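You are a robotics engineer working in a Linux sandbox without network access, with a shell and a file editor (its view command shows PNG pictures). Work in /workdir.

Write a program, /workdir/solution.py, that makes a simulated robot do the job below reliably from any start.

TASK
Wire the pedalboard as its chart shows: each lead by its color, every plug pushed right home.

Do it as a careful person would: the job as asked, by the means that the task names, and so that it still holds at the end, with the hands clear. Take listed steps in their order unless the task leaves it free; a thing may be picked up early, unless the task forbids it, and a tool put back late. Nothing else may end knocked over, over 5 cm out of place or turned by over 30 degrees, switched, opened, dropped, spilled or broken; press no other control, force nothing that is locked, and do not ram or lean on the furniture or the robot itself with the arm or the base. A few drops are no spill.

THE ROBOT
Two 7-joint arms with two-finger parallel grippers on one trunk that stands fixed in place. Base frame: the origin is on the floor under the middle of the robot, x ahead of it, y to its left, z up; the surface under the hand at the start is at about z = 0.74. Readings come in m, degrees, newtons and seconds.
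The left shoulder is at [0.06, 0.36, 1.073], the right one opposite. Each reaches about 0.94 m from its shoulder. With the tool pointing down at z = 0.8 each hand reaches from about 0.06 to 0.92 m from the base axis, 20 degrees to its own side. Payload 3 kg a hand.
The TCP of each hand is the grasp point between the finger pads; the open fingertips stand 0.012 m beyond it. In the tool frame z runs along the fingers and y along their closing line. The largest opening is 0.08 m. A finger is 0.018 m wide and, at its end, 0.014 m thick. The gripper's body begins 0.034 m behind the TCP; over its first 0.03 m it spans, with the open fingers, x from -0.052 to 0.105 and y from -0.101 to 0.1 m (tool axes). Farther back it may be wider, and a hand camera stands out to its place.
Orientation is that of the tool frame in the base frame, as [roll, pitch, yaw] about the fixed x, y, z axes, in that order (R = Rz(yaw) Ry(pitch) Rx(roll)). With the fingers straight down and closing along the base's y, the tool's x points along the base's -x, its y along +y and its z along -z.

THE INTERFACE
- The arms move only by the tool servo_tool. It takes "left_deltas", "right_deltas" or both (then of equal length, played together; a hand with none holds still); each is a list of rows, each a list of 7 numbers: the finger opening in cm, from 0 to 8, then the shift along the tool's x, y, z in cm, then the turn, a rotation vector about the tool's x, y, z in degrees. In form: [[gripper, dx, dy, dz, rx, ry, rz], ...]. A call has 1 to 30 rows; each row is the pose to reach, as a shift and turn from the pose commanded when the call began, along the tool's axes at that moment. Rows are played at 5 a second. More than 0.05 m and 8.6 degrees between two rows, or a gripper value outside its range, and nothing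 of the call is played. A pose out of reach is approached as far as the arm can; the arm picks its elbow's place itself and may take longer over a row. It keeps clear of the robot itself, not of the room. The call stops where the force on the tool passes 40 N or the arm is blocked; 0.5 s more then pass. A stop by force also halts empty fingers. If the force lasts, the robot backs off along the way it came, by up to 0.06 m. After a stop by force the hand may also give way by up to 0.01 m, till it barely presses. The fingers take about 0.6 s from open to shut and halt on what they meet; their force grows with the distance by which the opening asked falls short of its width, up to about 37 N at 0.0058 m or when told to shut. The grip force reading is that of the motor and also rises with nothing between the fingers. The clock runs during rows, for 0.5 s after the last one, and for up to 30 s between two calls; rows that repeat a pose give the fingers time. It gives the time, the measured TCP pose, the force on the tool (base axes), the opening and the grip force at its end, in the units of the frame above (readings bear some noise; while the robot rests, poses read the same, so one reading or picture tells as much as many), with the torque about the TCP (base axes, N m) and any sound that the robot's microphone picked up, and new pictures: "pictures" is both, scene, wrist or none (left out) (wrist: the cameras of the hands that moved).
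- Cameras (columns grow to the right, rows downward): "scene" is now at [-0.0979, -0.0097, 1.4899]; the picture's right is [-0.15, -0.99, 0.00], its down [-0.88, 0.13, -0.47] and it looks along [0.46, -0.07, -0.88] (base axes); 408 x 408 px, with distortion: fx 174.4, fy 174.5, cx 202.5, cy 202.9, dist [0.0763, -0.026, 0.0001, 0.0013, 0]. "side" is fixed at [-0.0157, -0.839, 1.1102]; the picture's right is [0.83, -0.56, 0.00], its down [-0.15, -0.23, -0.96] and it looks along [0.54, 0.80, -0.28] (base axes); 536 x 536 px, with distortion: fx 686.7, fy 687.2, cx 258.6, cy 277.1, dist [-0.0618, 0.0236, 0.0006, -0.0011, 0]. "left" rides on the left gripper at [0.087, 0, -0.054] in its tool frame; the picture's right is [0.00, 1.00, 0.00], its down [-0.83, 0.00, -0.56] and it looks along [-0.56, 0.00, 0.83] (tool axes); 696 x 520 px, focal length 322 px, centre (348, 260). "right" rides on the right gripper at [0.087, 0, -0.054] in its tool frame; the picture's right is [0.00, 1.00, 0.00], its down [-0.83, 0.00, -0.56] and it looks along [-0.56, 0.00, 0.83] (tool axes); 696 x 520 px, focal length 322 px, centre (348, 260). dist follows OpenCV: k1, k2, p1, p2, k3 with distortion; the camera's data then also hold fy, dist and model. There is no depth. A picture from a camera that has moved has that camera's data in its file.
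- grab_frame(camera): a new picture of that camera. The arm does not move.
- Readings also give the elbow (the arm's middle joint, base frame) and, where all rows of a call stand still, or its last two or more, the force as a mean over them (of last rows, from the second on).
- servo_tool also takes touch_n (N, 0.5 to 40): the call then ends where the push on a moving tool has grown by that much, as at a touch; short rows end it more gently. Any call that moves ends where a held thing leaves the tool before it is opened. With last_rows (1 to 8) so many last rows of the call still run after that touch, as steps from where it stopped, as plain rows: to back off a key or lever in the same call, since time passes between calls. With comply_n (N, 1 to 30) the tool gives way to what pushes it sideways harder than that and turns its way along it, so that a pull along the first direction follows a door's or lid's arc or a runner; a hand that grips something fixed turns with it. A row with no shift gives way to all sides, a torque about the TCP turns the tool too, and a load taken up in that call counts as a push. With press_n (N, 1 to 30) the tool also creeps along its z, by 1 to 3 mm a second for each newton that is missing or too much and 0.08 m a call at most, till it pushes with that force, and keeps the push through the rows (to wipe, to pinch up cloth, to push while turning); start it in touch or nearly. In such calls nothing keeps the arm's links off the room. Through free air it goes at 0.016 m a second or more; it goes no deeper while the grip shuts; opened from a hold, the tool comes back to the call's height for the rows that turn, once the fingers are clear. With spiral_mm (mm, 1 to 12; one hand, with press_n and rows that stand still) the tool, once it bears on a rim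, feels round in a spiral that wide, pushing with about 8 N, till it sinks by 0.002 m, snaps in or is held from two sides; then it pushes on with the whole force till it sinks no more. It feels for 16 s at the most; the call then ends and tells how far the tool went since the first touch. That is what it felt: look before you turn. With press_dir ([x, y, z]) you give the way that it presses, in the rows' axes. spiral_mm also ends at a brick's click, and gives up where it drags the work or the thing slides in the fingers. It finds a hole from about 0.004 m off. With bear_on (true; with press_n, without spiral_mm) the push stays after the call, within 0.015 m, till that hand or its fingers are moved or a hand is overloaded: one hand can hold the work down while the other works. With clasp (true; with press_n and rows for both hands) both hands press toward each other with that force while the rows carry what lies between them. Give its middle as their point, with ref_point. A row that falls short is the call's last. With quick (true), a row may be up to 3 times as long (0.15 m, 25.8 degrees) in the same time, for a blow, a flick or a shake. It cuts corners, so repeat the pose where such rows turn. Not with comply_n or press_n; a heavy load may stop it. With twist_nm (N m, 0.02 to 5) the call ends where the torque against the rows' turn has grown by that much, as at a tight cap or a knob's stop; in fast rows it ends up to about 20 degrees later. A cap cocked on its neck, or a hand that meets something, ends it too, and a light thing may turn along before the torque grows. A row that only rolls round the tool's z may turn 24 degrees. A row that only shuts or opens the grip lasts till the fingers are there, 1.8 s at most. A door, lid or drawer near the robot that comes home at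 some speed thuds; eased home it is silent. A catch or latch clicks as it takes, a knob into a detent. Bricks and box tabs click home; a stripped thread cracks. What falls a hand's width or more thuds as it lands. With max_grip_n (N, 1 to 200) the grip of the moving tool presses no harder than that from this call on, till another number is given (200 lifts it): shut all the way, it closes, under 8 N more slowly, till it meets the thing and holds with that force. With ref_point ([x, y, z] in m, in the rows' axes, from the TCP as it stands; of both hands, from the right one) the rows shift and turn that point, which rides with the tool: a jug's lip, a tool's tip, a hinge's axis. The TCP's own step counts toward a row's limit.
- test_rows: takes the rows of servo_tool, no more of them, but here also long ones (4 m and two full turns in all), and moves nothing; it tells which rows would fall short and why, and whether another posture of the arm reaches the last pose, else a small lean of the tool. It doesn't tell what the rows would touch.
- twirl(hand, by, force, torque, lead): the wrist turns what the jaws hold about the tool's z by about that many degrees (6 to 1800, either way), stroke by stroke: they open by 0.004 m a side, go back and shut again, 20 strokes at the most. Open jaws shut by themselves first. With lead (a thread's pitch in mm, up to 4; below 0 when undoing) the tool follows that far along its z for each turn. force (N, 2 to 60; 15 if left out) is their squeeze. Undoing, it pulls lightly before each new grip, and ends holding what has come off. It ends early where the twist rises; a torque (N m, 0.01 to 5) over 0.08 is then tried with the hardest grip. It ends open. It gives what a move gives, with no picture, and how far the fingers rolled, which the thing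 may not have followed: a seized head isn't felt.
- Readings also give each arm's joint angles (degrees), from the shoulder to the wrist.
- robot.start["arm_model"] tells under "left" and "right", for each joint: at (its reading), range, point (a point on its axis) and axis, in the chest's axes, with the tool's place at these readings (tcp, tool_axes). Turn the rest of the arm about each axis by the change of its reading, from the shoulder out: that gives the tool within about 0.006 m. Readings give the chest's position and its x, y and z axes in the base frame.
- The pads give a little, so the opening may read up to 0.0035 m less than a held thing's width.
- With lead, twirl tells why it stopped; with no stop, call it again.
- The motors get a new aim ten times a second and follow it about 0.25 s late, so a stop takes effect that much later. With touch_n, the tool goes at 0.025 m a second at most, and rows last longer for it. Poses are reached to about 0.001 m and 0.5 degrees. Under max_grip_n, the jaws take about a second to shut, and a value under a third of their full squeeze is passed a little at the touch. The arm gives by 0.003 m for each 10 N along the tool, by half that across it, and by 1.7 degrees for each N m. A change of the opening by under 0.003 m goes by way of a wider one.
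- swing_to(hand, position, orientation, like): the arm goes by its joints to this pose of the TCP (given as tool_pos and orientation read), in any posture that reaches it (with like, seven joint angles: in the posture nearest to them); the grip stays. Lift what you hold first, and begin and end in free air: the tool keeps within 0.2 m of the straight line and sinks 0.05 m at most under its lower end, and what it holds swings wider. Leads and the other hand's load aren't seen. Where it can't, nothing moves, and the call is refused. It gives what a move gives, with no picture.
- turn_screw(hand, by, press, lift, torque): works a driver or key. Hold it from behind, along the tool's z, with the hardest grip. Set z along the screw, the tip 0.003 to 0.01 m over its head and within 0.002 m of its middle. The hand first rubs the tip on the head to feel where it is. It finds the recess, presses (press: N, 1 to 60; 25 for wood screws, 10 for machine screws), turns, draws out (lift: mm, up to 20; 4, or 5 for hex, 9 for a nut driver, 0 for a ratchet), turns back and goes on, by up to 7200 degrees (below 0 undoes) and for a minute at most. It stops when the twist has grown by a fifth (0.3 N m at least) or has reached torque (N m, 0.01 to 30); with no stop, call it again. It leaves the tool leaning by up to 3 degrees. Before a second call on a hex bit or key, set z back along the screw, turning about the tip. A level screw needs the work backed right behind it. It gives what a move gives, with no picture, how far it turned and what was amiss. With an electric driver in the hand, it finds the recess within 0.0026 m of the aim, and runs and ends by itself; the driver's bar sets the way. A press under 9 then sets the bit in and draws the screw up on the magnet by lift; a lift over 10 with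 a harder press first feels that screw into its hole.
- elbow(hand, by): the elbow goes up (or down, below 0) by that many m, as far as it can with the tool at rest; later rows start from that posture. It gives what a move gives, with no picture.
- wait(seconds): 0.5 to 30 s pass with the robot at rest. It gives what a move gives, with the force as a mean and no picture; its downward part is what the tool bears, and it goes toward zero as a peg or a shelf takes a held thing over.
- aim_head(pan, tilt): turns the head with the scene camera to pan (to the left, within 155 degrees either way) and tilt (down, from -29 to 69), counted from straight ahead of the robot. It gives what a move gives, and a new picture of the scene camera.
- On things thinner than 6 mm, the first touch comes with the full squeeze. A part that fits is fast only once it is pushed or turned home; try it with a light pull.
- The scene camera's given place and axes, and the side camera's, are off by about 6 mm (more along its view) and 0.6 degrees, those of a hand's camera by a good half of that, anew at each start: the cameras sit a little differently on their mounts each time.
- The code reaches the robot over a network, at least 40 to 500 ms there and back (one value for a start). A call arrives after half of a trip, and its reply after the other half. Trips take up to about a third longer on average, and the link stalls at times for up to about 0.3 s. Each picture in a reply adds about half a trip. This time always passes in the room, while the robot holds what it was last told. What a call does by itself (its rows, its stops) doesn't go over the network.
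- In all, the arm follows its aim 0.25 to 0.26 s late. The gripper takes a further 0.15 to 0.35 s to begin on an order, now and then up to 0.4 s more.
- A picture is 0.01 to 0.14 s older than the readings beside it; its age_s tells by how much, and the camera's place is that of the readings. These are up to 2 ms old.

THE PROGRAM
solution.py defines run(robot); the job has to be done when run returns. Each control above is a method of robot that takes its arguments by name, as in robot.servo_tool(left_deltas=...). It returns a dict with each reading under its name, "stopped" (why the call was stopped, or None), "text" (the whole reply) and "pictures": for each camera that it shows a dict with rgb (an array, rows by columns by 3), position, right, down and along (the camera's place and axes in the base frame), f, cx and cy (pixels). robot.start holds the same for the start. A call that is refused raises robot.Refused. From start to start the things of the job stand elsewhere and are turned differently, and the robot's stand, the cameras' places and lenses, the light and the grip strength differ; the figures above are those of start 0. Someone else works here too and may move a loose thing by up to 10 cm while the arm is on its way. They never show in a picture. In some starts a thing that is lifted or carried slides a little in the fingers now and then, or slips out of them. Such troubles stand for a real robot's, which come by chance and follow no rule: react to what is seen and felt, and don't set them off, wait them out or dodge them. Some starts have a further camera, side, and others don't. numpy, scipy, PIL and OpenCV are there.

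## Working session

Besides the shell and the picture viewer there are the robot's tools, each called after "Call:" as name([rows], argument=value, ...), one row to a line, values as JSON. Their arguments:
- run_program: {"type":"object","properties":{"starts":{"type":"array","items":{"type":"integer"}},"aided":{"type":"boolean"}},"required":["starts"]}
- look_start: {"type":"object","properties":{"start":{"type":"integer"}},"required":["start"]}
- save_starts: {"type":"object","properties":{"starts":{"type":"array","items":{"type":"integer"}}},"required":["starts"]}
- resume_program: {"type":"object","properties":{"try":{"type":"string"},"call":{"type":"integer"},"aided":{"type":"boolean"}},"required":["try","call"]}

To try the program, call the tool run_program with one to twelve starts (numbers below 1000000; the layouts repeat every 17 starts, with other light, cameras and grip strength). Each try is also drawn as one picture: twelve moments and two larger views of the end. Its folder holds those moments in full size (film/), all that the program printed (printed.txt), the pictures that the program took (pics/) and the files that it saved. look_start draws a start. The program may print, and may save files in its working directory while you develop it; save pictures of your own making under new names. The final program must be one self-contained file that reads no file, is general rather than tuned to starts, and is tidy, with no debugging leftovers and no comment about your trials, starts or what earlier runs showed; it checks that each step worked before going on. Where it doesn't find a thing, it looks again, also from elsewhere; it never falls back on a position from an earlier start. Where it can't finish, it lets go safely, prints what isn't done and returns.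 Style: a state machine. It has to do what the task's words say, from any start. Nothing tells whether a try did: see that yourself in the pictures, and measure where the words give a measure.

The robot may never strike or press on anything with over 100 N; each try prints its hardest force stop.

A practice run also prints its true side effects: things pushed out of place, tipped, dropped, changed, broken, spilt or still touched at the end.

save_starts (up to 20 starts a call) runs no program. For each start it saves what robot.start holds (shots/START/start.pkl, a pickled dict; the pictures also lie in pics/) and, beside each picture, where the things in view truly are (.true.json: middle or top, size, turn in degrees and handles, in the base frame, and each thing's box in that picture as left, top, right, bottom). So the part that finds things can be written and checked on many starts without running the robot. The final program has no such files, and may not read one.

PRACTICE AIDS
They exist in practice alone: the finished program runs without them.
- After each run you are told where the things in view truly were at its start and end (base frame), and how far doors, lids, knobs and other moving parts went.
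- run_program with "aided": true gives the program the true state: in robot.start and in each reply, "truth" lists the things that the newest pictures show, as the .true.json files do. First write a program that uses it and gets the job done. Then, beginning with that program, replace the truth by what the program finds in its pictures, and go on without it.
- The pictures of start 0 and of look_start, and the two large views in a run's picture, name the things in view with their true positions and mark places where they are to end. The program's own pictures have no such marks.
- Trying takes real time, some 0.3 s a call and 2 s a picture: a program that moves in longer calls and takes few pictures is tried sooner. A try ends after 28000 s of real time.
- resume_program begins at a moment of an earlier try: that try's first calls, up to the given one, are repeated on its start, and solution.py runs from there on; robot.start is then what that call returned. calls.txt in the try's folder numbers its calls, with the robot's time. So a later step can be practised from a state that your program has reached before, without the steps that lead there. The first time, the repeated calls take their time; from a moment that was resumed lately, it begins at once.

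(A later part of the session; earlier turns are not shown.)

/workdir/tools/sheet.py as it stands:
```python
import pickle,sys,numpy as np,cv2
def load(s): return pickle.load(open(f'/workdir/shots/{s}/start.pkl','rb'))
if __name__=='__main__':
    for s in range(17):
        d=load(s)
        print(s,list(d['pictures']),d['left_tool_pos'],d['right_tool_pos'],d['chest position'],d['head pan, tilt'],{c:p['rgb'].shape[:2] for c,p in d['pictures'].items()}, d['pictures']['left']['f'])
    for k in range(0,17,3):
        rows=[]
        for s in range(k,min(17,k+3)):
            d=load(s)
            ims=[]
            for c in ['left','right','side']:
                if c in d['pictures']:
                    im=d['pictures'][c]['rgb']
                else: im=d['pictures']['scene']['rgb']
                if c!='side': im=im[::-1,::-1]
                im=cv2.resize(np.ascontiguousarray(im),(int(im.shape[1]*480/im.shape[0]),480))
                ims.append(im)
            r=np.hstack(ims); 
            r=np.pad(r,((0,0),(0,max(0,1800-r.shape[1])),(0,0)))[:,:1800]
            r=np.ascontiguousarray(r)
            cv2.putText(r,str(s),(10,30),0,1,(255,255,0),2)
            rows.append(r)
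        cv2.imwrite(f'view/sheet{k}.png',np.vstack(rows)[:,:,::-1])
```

View /workdir/view/sheet0.png

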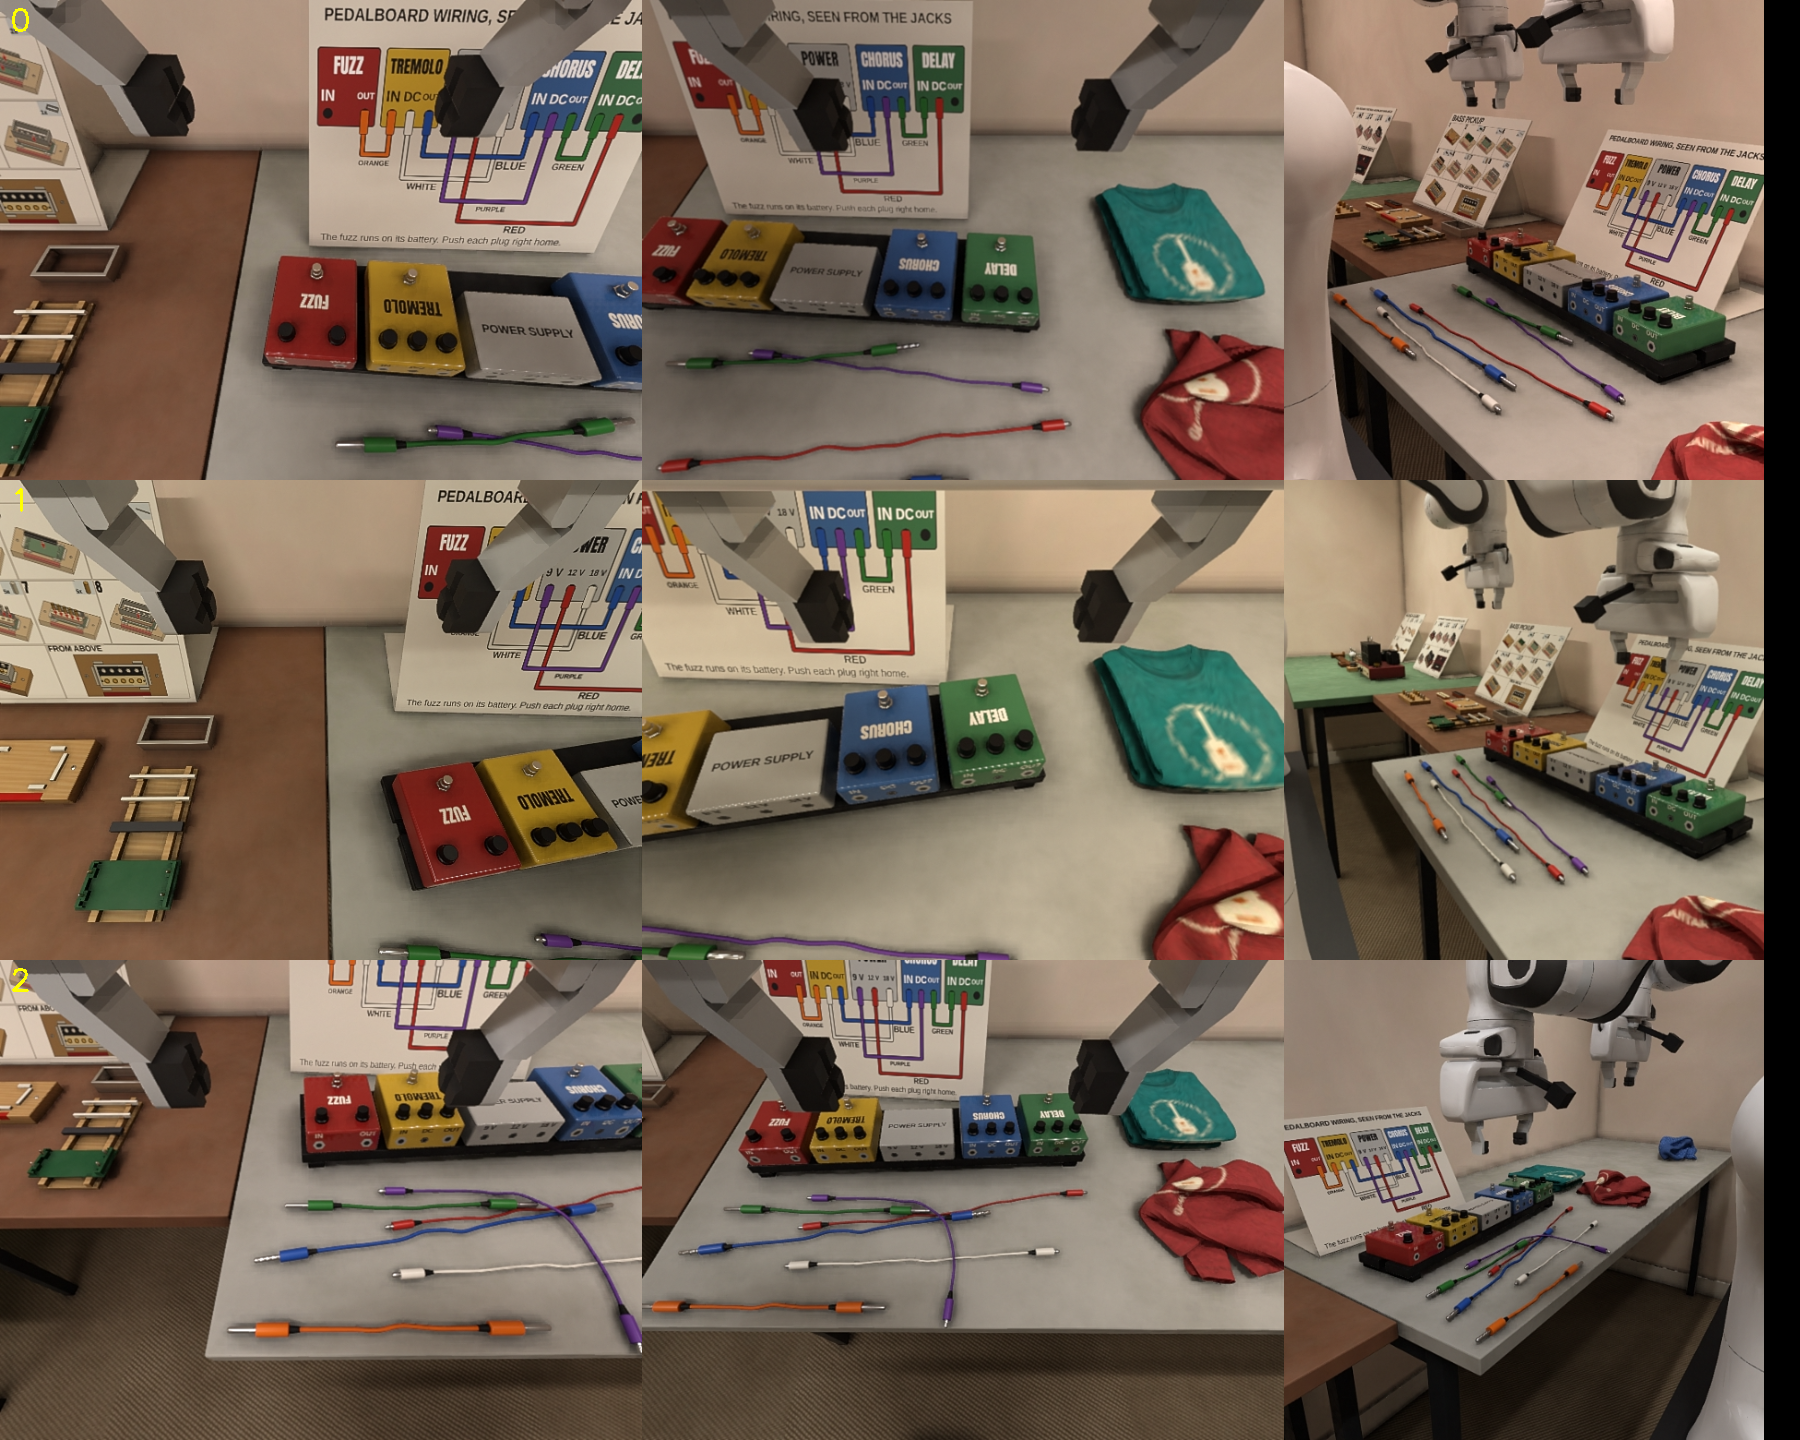

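View /workdir/view/sheet3.png

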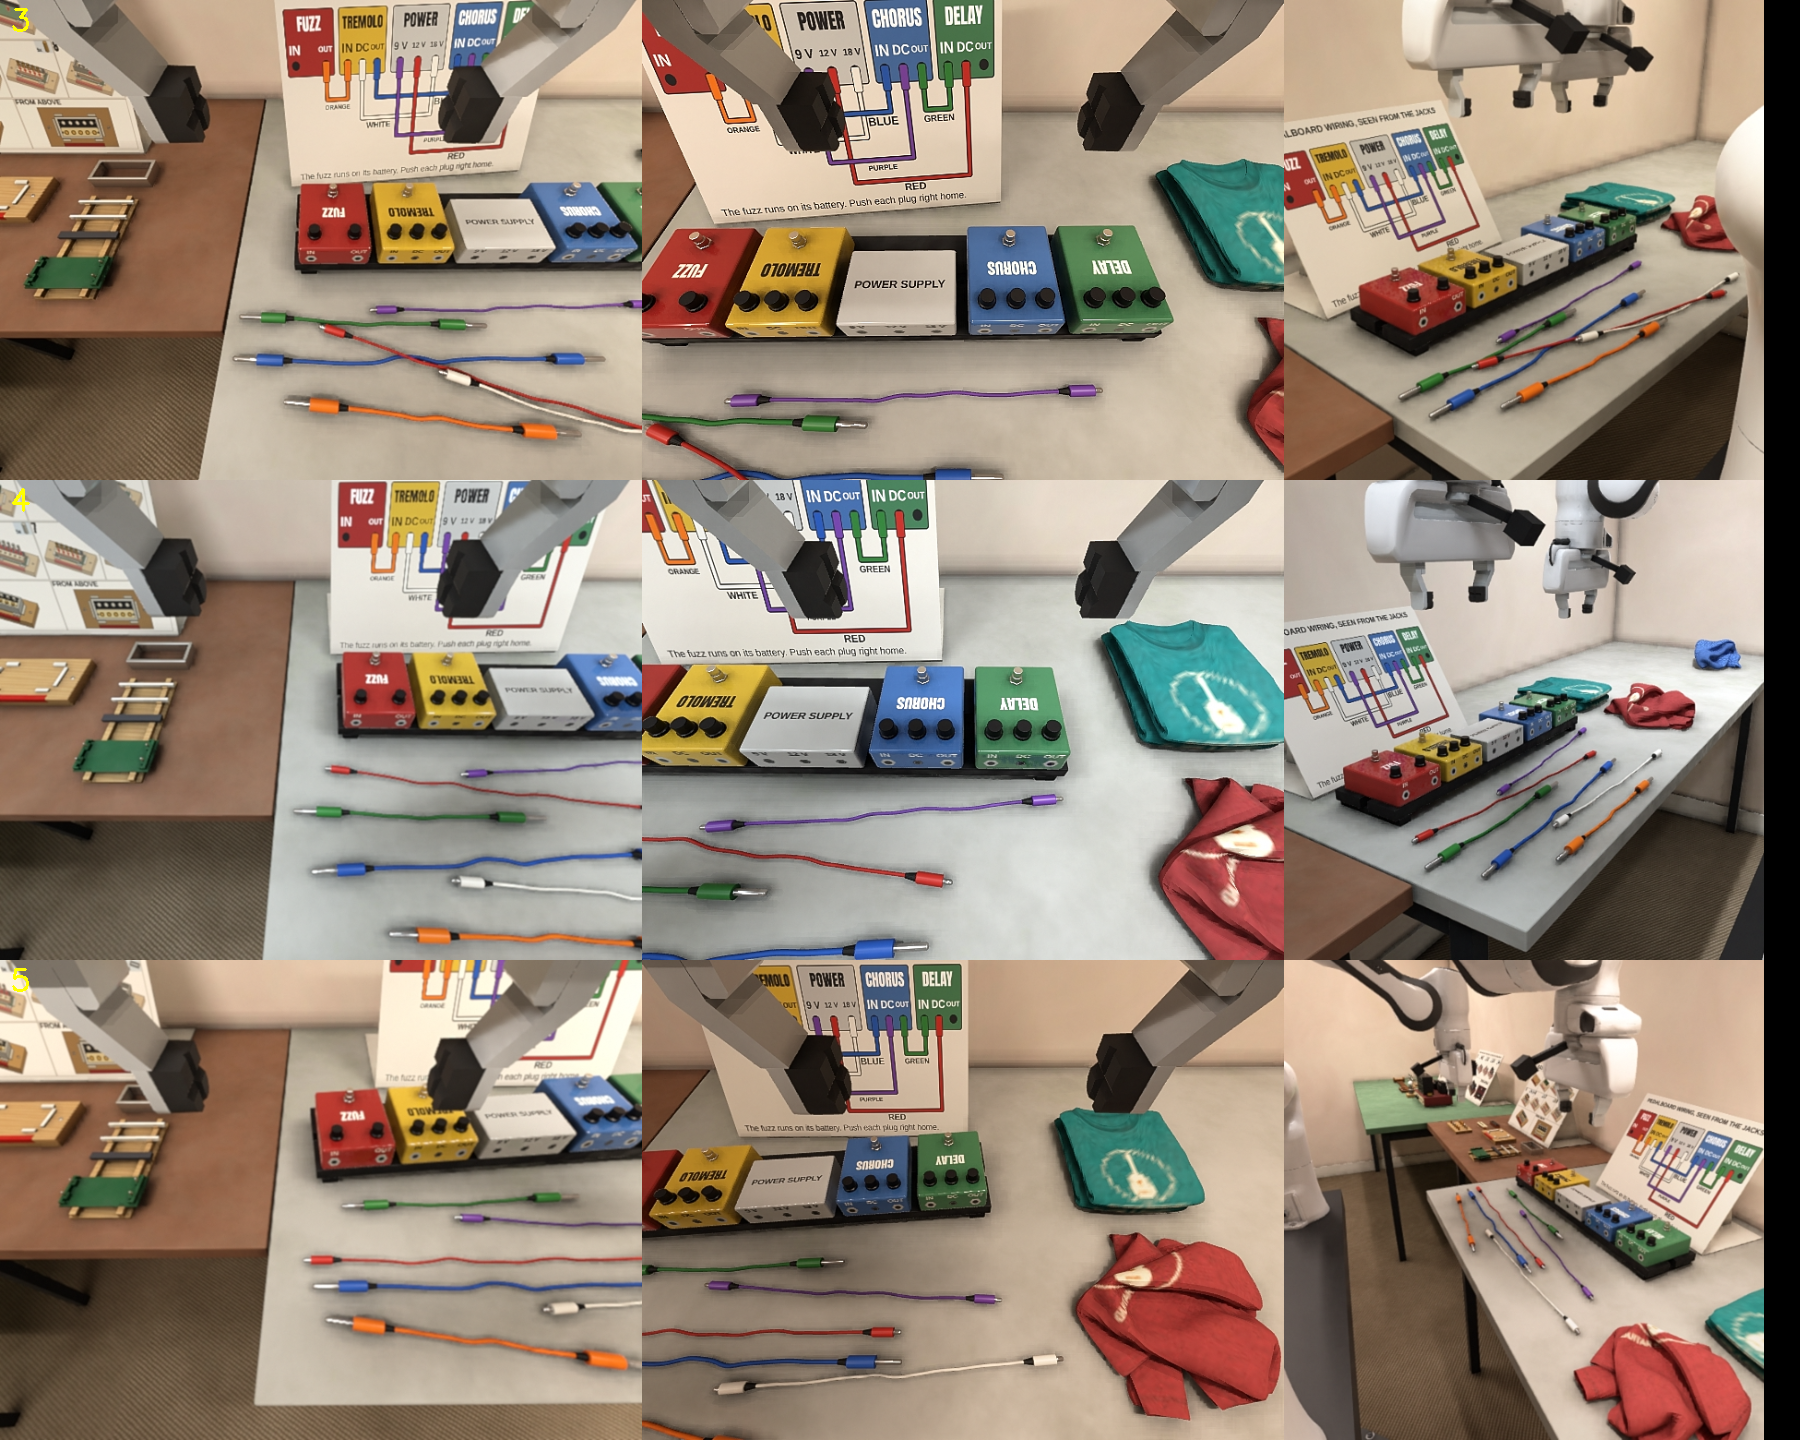

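```bash
cd /workdir; cat > tools/sheet2.py <<'E'
import sys; sys.path.insert(0,'tools')
from sheet import *
ims=[]
for s in range(6,17):
    d=load(s)
    im=np.ascontiguousarray(d['pictures']['side']['rgb']); im=cv2.resize(im,(480,480))
    cv2.putText(im,str(s),(10,30),0,1,(255,255,0),2)
    ims.append(im)
ims.append(ims[0]*0)
cv2.imwrite('view/sides.png',np.vstack([np.hstack(ims[i:i+4]) for i in range(0,12,4)])[:,:,::-1])
import json
import glob
cols=dict(orange=(0,140,255),white=(160,160,160),blue=(255,80,0),red=(0,0,220),green=(0,160,0),purple=(200,0,160))
tiles=[]
for s in range(17):
    im=np.full((330,480,3),255,np.uint8)
    seen={}
    for f in glob.glob(f'shots/{s}/pics/*.true.json'):
        for t in json.load(open(f))['things']:
            seen[(t['name'],tuple(t['centre']))]=t
    P=lambda p:(int(240-p[1]*500),int(330-(p[0]-0.1)*500))
    for t in seen.values():
        c=t['name'].split()[0]
        if c not in cols: print(s,t); continue
        if 'lead' in t['name']:
            pts=np.array([P(p) for p in t['corners']]); cv2.polylines(im,[pts],True,cols[c],1)
        else: cv2.circle(im,P(t['centre']),5,cols[c],-1)
    for x in np.arange(.2,.75,.1): cv2.line(im,P((x,.48)),P((x,.45)),(0,0,0)); cv2.putText(im,'%.1f'%x,P((x,.45)),0,.35,(0,0,0))
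    for y in np.arange(-.4,.41,.1): cv2.line(im,P((.1,y)),P((.12,y)),(0,0,0)); cv2.putText(im,'%.1f'%y,P((.12,y)),0,.35,(0,0,0))
    cv2.putText(im,str(s),(400,30),0,1,(0,0,0),2); cv2.rectangle(im,(0,0),(479,329),(0,0,0))
    tiles.append(im)
tiles+= [tiles[0]*0]*3
cv2.imwrite('view/layouts.png',np.vstack([np.hstack(tiles[i:i+4]) for i in range(0,20,4)]))
E
python3 tools/sheet2.py
```

```text
(no output)
```

View /workdir/view/sides.png

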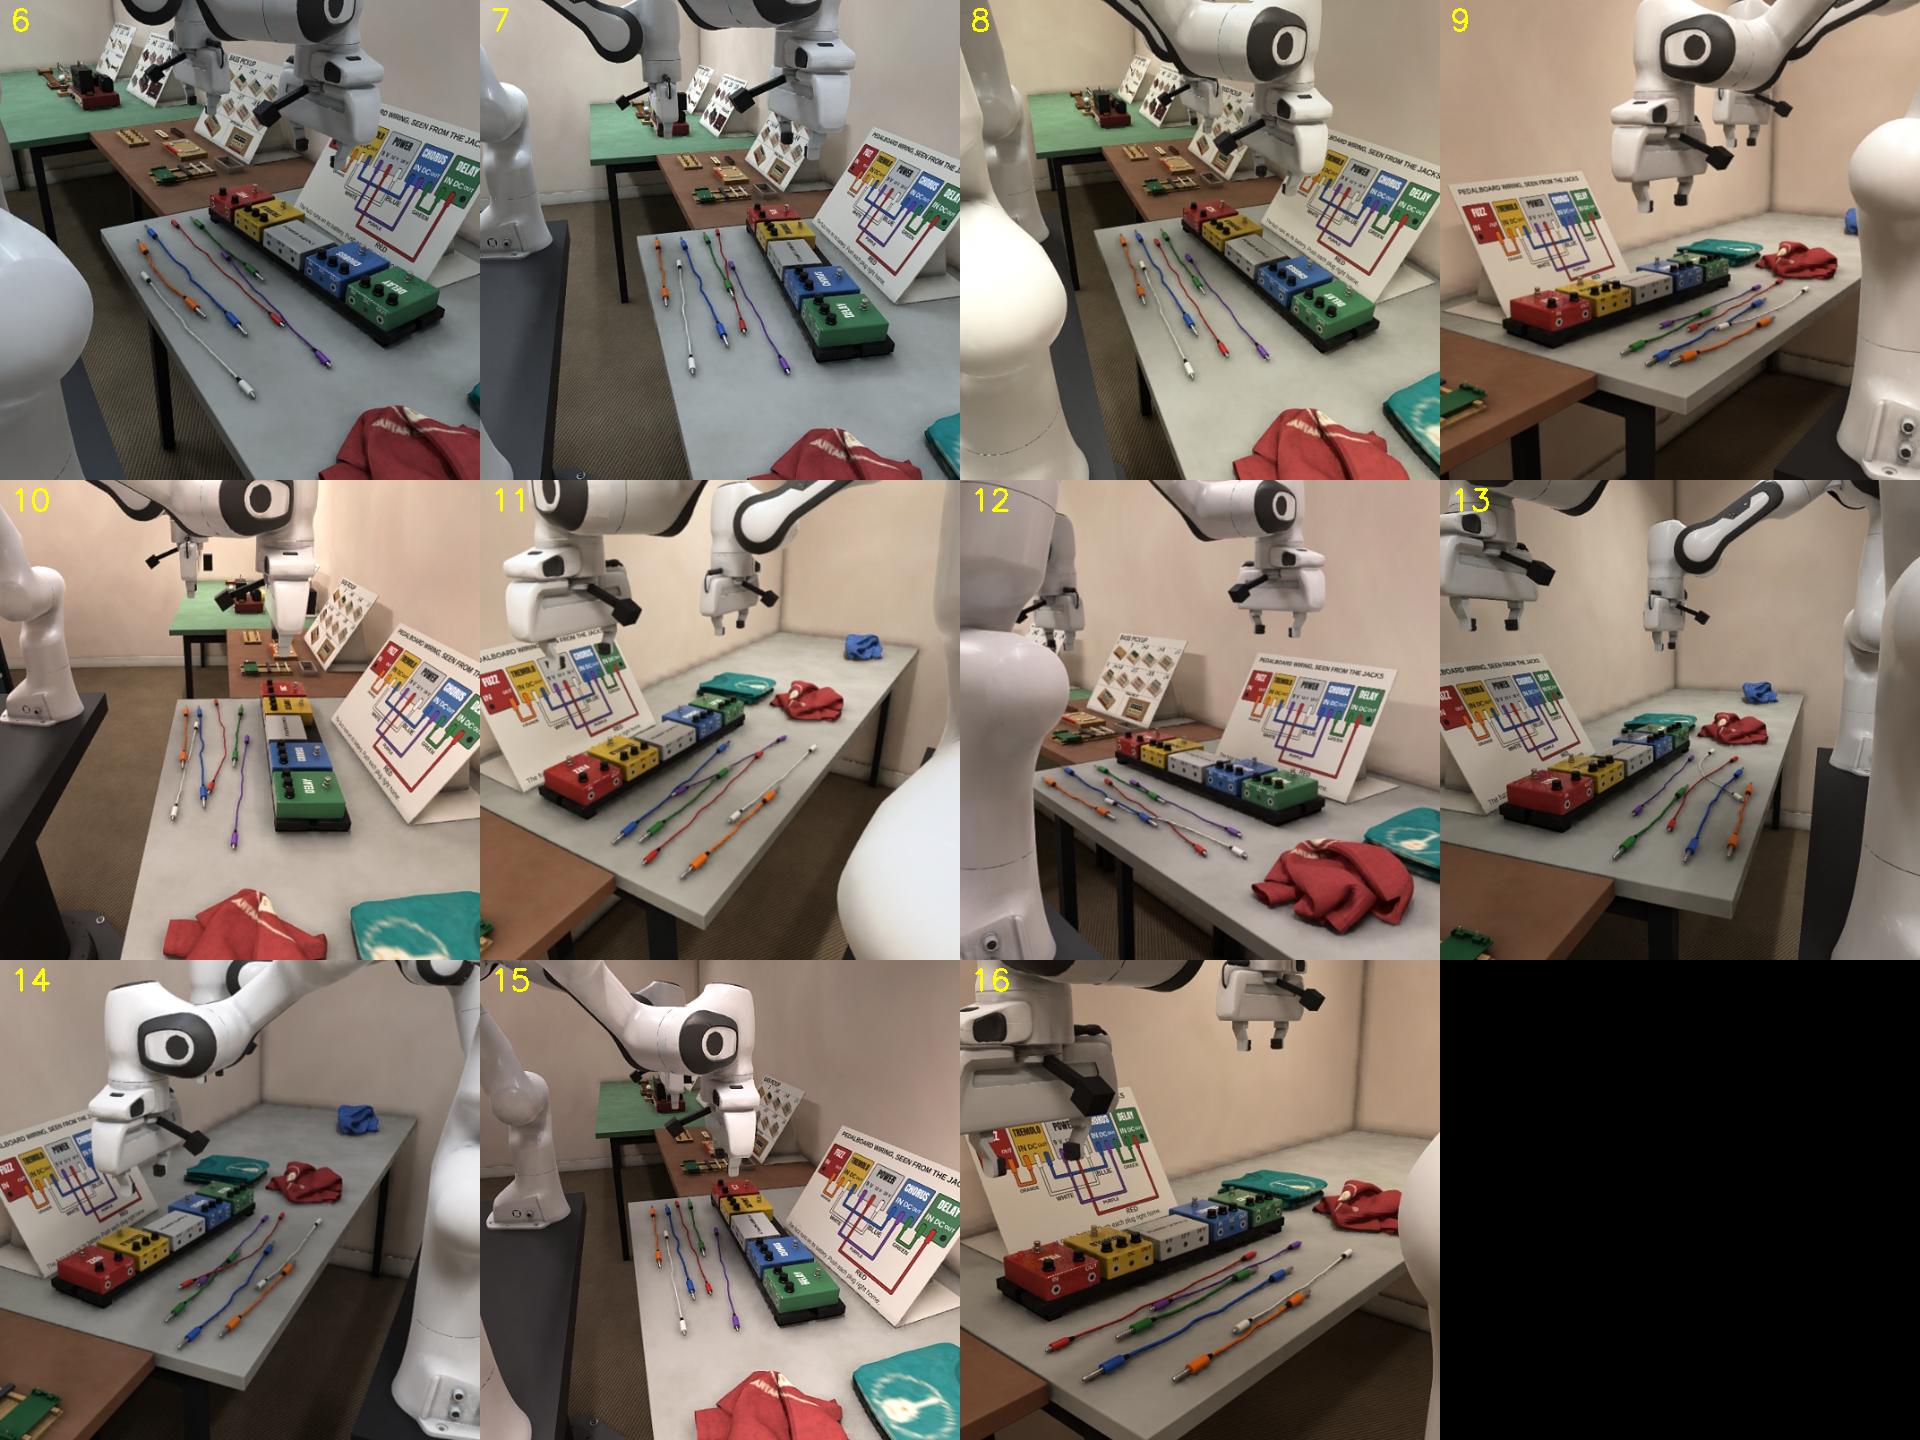

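View /workdir/view/layouts.png

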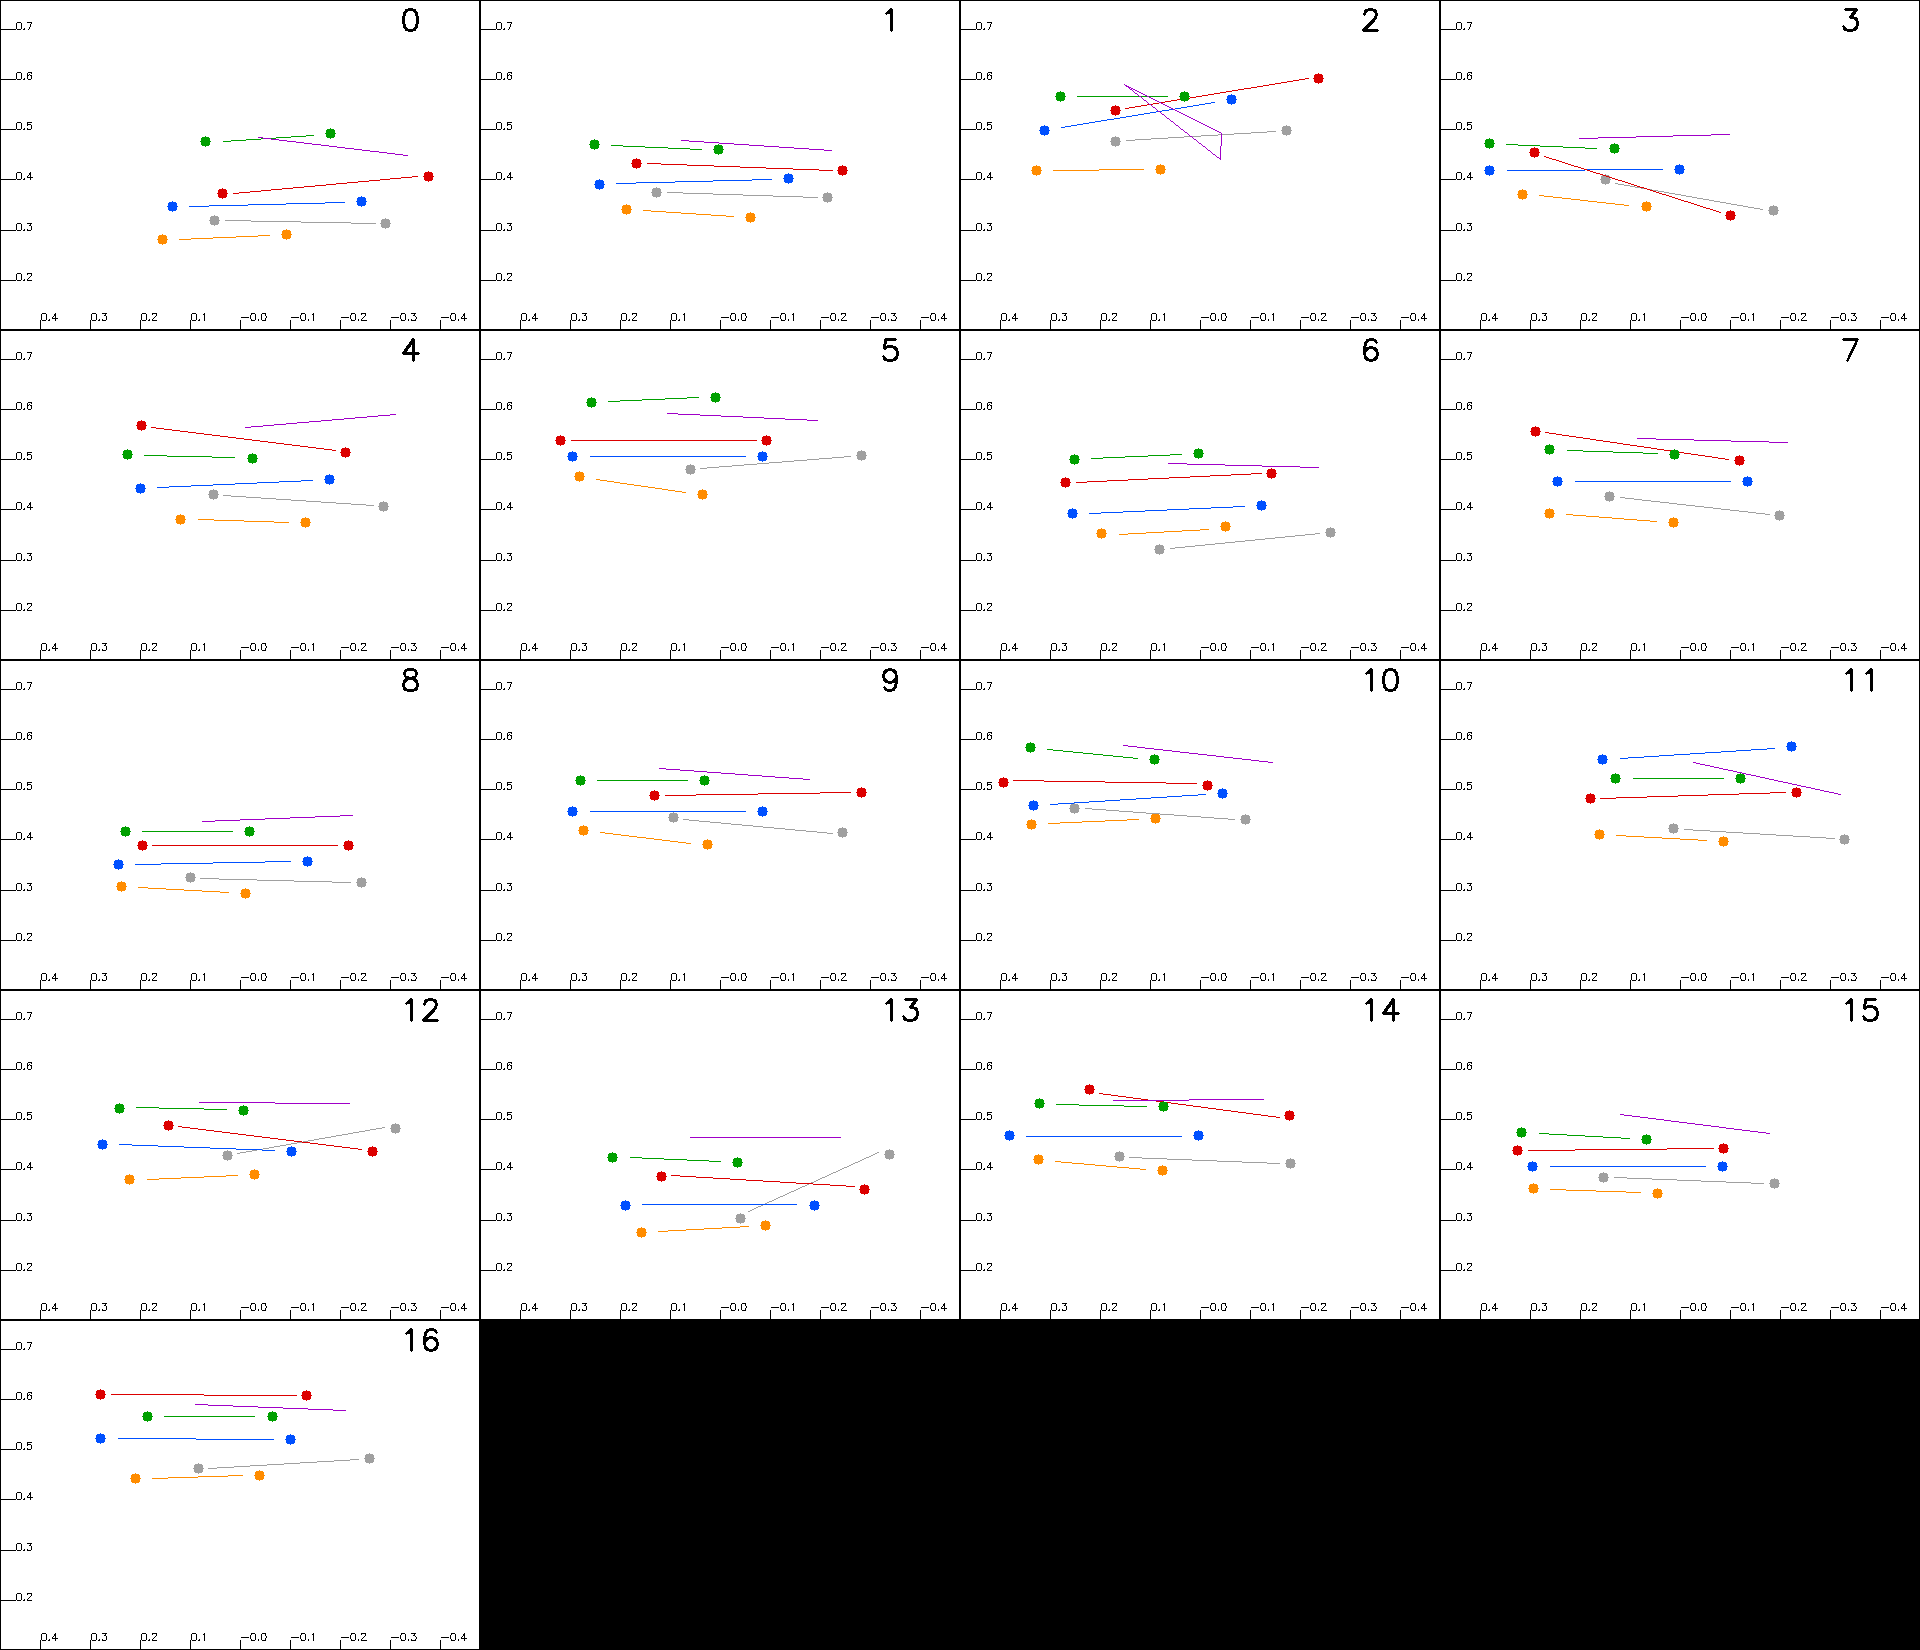

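```bash
cd /workdir; cat > tools/base.py <<'E'
import numpy as np, cv2, pickle, json, time
from scipy.spatial.transform import Rotation as Rot
DOWN=np.array([[-1.,0,0],[0,1,0],[0,0,-1]])
def rz(a): return Rot.from_euler('z',a,degrees=True).as_matrix()
def ry(a): return Rot.from_euler('y',a,degrees=True).as_matrix()
def rx(a): return Rot.from_euler('x',a,degrees=True).as_matrix()
def ori(yaw=0,tilt=0,roll=0): return rz(yaw)@rx(roll)@ry(-tilt)@DOWN
class Rig:
    def __init__(s,robot):
        s.r=robot; s.last=robot.start; s.grip={h:min(8,robot.start[h+'_grip_width']*100) for h in('left','right')}; s.n=0
    def pose(s,h):
        return np.array(s.last[h+'_tool_pos']),Rot.from_euler('xyz',s.last[h+'_orientation'],degrees=True).as_matrix()
    def go(s,h,p=None,R=None,grip=None,step=0.03,astep=7.5,hold=0,pictures='none',**kw):
        p0,R0=s.pose(h)
        p=p0 if p is None else np.array(p,float); R=R0 if R is None else R
        if grip is not None: s.grip[h]=grip
        d=R0.T@(p-p0); rv=Rot.from_matrix(R0.T@R).as_rotvec(degrees=True)
        n=int(max(1,np.ceil(np.linalg.norm(d)/step),np.ceil(np.linalg.norm(rv)/astep))); n=min(n,30-hold)
        rows=[[s.grip[h],*(d*100*k/n),*(rv*k/n)] for k in range(1,n+1)]
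        rows+=[rows[-1]]*hold
        s.last=s.r.servo_tool(**{h+'_deltas':[[float(x) for x in r] for r in rows]},pictures=pictures,**kw)
        if s.last['stopped']: print('STOPPED',s.last['stopped'])
        return s.last
E
cat tools/base.py > solution.py; cat >> solution.py <<'E'
def run(robot):
    g=Rig(robot)
    print([t['name'] for t in robot.start['truth']] if 'truth' in robot.start else None)
    def show(r):
        print(r['text']); print(r.keys())
        for t in r.get('truth',[]): print(t)
    g.go('left',[0.40,0.40,1.05],ori())
    show(g.go('right',[0.42,-0.1,1.0],ori(),hold=2,pictures='wrist'))
    show(g.go('right',[0.50,-0.1,1.0],ori(0,35),hold=2,pictures='wrist'))
    for y in (-0.24,-0.16,-0.07,0.02,0.10):
        r=g.go('right',[0.50,y,0.86],ori(0,20),hold=2,pictures='wrist')
        print(r['right_tool_pos'],r['right_orientation'],r['time'])
        for t in r.get('truth',[]):
            if 'lead' not in t['name'] and 'plug' not in t['name']: print(t)
    robot.grab_frame(camera='side')
E
```

```text
(no output)
```

Call:
run_program(starts=[0], aided=true)

```text
start 0: the program ran to its end; ended at 18 s after 9 calls; force stops 0; side effects: none; picture: runs/002_start0/film.png
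truly, at the start (base frame, m): orange lead middle [0.287, 0.031, 0.744]; orange plug middle [0.281, 0.155, 0.747], turned 3.0 degrees; orange plug middle [0.292, -0.093, 0.747], turned -178.0 degrees; white lead middle [0.316, -0.12, 0.743]; white plug middle [0.32, 0.051, 0.745], turned 178.0 degrees; white plug middle [0.314, -0.291, 0.745], turned 0.0 degrees; blue lead middle [0.352, -0.054, 0.743]; blue plug middle [0.347, 0.136, 0.747], turned 140.0 degrees; blue plug middle [0.357, -0.243, 0.747], turned 135.0 degrees; red lead middle [0.39, -0.17, 0.743]; red plug middle [0.373, 0.035, 0.745], turned -176.0 degrees; red plug middle [0.408, -0.376, 0.745], turned 6.0 degrees; green lead middle [0.482, -0.056, 0.746]; green plug middle [0.477, 0.069, 0.747], turned 1.0 degrees; green plug middle [0.494, -0.18, 0.747], turned -170.0 degrees; purple lead middle [0.468, -0.186, 0.743]
truly, at the end (base frame, m): orange lead middle [0.287, 0.031, 0.744]; orange plug middle [0.281, 0.155, 0.747], turned 3.0 degrees; orange plug middle [0.292, -0.093, 0.747], turned -178.0 degrees; white lead middle [0.316, -0.12, 0.743]; white plug middle [0.32, 0.051, 0.745], turned 178.0 degrees; white plug middle [0.314, -0.291, 0.745], turned 0.0 degrees; blue lead middle [0.352, -0.054, 0.743]; blue plug middle [0.347, 0.136, 0.747], turned 140.0 degrees; blue plug middle [0.357, -0.243, 0.747], turned 135.0 degrees; red lead middle [0.39, -0.17, 0.743]; red plug middle [0.373, 0.035, 0.745], turned -176.0 degrees; red plug middle [0.408, -0.376, 0.745], turned 6.0 degrees; green lead middle [0.482, -0.056, 0.746]; green plug middle [0.477, 0.069, 0.747], turned 1.0 degrees; green plug middle [0.494, -0.18, 0.747], turned -170.0 degrees; purple lead middle [0.468, -0.186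, 0.743]
, 0.014, 0.073], 'yaw': 3.0, 'tilt': 90, 'foot_top_z': [0.739, 0.755]}
{'name': 'orange plug', 'centre': [0.292, -0.093, 0.747], 'size': [0.014, 0.014, 0.073], 'yaw': -178.0, 'tilt': 90, 'foot_top_z': [0.739, 0.755]}
{'name': 'white lead', 'centre': [0.316, -0.12, 0.743], 'corners': [[0.32, 0.03, 0.745], [0.314, -0.27, 0.745], [0.314, -0.27, 0.745], [0.32, 0.03, 0.745]], 'top_z': 0.746}
{'name': 'white plug', 'centre': [0.32, 0.051, 0.745], 'size': [0.011, 0.011, 0.046], 'yaw': 178.0, 'tilt': 90, 'foot_top_z': [0.739, 0.752]}
{'name': 'white plug', 'centre': [0.314, -0.291, 0.745], 'size': [0.011, 0.011, 0.046], 'yaw': 0.0, 'tilt': 90, 'foot_top_z': [0.739, 0.752]}
{'name': 'blue lead', 'centre': [0.352, -0.054, 0.743], 'corners': [[0.348, 0.101, 0.747], [0.356, -0.209, 0.747], [0.356, -0.209, 0.747], [0.348, 0.101, 0.747]], 'top_z': 0.747}
{'name': 'blue plug', 'centre': [0.347, 0.136, 0.747], 'size': [0.014, 0.014, 0.073], 'yaw': 140.0, 'tilt': 90, 'foot_top_z': [0.74, 0.754]}
{'name': 'blue plug', 'centre': [0.357, -0.243, 0.747], 'size': [0.014, 0.014, 0.073], 'yaw': 135.0, 'tilt': 90, 'foot_top_z': [0.74, 0.754]}
{'name': 'red lead', 'centre': [0.39, -0.17, 0.743], 'corners': [[0.374, 0.014, 0.745], [0.406, -0.354, 0.745], [0.406, -0.354, 0.745], [0.374, 0.014, 0.745]], 'top_z': 0.746}
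{'name': 'red plug', 'centre': [0.373, 0.035, 0.745], 'size': [0.011, 0.011, 0.046], 'yaw': -176.0, 'tilt': 90, 'foot_top_z': [0.739, 0.752]}
{'name': 'red plug', 'centre': [0.408, -0.376, 0.745], 'size': [0.011, 0.011, 0.046], 'yaw': 6.0, 'tilt': 90, 'foot_top_z': [0.739, 0.752]}
{'name': 'green lead', 'centre': [0.482, -0.056, 0.746], 'corners': [[0.477, 0.034, 0.747], [0.489, -0.146, 0.748], [0.489, -0.146, 0.748], [0.477, 0.034, 0.747]], 'top_z': 0.748}
{'name': 'green plug', 'centre': [0.477, 0.069, 0.747], 'size': [0.014, 0.014, 0.073], 'yaw': 1.0, 'tilt': 90, 'foot_top_z': [0.737, 0.756]}
{'name': 'green plug', 'centre': [0.494, -0.18, 0.747], 'size': [0.014, 0.014, 0.073], 'yaw': -170.0, 'tilt': 89, 'foot_top_z': [0.737, 0.757]}
{'name': 'purple lead', 'centre': [0.468, -0.186, 0.743], 'corners': [[0.45, -0.335, 0.745], [0.45, -0.335, 0.745], [0.486, -0.037, 0.745], [0.486, -0.037, 0.745]], 'top_z': 0.746}
[0.4998, -0.2407, 0.8615] [-180.0, 20.3, 179.6] 10.2
[0.4983, -0.1616, 0.8598] [179.9, 19.7, 180.0] 12.0
[0.5025, -0.0671, 0.8593] [179.9, 20.1, 180.0] 14.0
[0.4987, 0.0191, 0.8593] [179.9, 20.1, 180.0] 15.8
[0.4998, 0.0988, 0.858] [-179.6, 20.0, -179.8] 17.6
```

```bash
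cd /workdir; ls -R runs/002_start0 | head -60; cat runs/002_start0/calls.txt; head -c 1500 runs/002_start0/printed.txt; cat > tools/mont.py <<'E'
import sys,cv2,numpy as np
# mont.py out cols scale files...
out,cols,sc=sys.argv[1],int(sys.argv[2]),float(sys.argv[3])
ims=[]
for f in sys.argv[4:]:
    im=cv2.imread(f)
    if 'left' in f.split('/')[-1] or 'right' in f.split('/')[-1]: im=np.ascontiguousarray(im[::-1,::-1])
    im=cv2.resize(im,None,fx=sc,fy=sc,interpolation=cv2.INTER_CUBIC if sc>1 else cv2.INTER_AREA)
    cv2.putText(im,f.split('/')[-1][:-4],(5,16),0,.55,(0,255,255),1)
    ims.append(im)
H=max(i.shape[0] for i in ims);W=max(i.shape[1] for i in ims)
ims=[np.pad(i,((0,H-i.shape[0]),(0,W-i.shape[1]),(0,0))) for i in ims]
while len(ims)%cols: ims.append(ims[0]*0)
cv2.imwrite(out,np.vstack([np.hstack(ims[i:i+cols]) for i in range(0,len(ims),cols)]))
E
ls runs/002_start0/pics/*right.png
```

```text
runs/002_start0:
calls.txt
film
film.png
pics
printed.txt
solution.py

runs/002_start0/film:
00_0s.png
01_0s.png
02_6s.png
03_6s.png
04_6s.png
05_12s.png
06_12s.png
07_18s.png
08_18s.png
09_18s.png
10_18s.png
11_18s.png

runs/002_start0/pics:
000_left.json
000_left.png
000_right.json
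000_right.png
000_scene.json
000_scene.png
000_side.json
000_side.png
002_right.json
002_right.png
004_right.json
004_right.png
005_right.json
005_right.png
006_right.json
006_right.png
008_right.json
008_right.png
009_right.json
009_right.png
010_right.json
010_right.png
012_side.json
012_side.png
1 3.0 s servo_tool
2 5.4 s servo_tool
3 7.7 s servo_tool
4 10.2 s servo_tool
5 12.0 s servo_tool
6 14.0 s servo_tool
7 15.8 s servo_tool
8 17.6 s servo_tool
9 17.9 s grab_frame
['orange lead', 'orange plug', 'orange plug', 'white lead', 'white plug', 'white plug', 'blue lead', 'blue plug', 'blue plug', 'red lead', 'red plug', 'red plug', 'green lead', 'green plug', 'green plug', 'purple lead']
time: 5.4
left_tool_pos: [0.4011, 0.4, 1.0502]
left_orientation: [180.0, 0.0, 180.0]
left_wrist_force: [-0.1, 0.2, 0.2]
left_mean force: [0.34, 0.26, 0.03]
left_wrist_torque: [-0.03, 0.0, 0.02]
left_grip_width: 0.0803
left_finger_force: 0.1
left_joint angles: [5.7, -36.6, -11.9, 155.7, -8.1, 60.6, 0.1]
left_elbow: [-0.0594, 0.3886, 1.375]
right_tool_pos: [0.42, -0.1, 0.9999]
right_orientation: [-180.0, 0.0, 180.0]
right_wrist_force: [-0.1, 0.9, -0.3]
right_mean force: [-0.03, 0.53, -0.1]
right_wrist_torque: [0.04, 0.0, -0.03]
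right_grip_width: 0.08
right_finger_force: 0.0
right_joint angles: [14.7, -13.1, 21.0, 143.6, 6.2, 48.8, 31.2]
right_elbow: [0.0582, -0.3274, 1.3994]
right joints allow a turn about the tool's z of: [90.0, -250.0]
chest position: [0.0, -0.0001, 1.0731]
chest axes: [[1.0, 0.0, 0.0], [0.0, 1.0, 0.0], [0.0, 0.0, 1.0]]
head pan, tilt: [-8.4, 62.2]
dict_keys(['stopped', 'text', 'time', 'left_tool_pos', 'left_orientation', 'left_wrist_force', 'left_mean force', 'left_wrist_torque', 'left_grip_width', 'left_finger_force', 'left_joint angles', 'left_elbow', 'right_tool_pos', 'right_orientation', 'right_wrist_force', 'right_mean force', 'right_wrist_torque', 'right_grip_width', 'right_finger_force', 'right_joint angles', 'right_elbow', "right joinruns/002_start0/pics/000_right.png
runs/002_start0/pics/002_right.png
runs/002_start0/pics/004_right.png
runs/002_start0/pics/005_right.png
runs/002_start0/pics/006_right.png
runs/002_start0/pics/008_right.png
runs/002_start0/pics/009_right.png
runs/002_start0/pics/010_right.png
```

```bash
cd /workdir; P=runs/002_start0/pics; python3 tools/mont.py view/a.png 2 1.3 $P/004_right.png $P/005_right.png $P/008_right.png $P/010_right.png
```

```text
(no output)
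```

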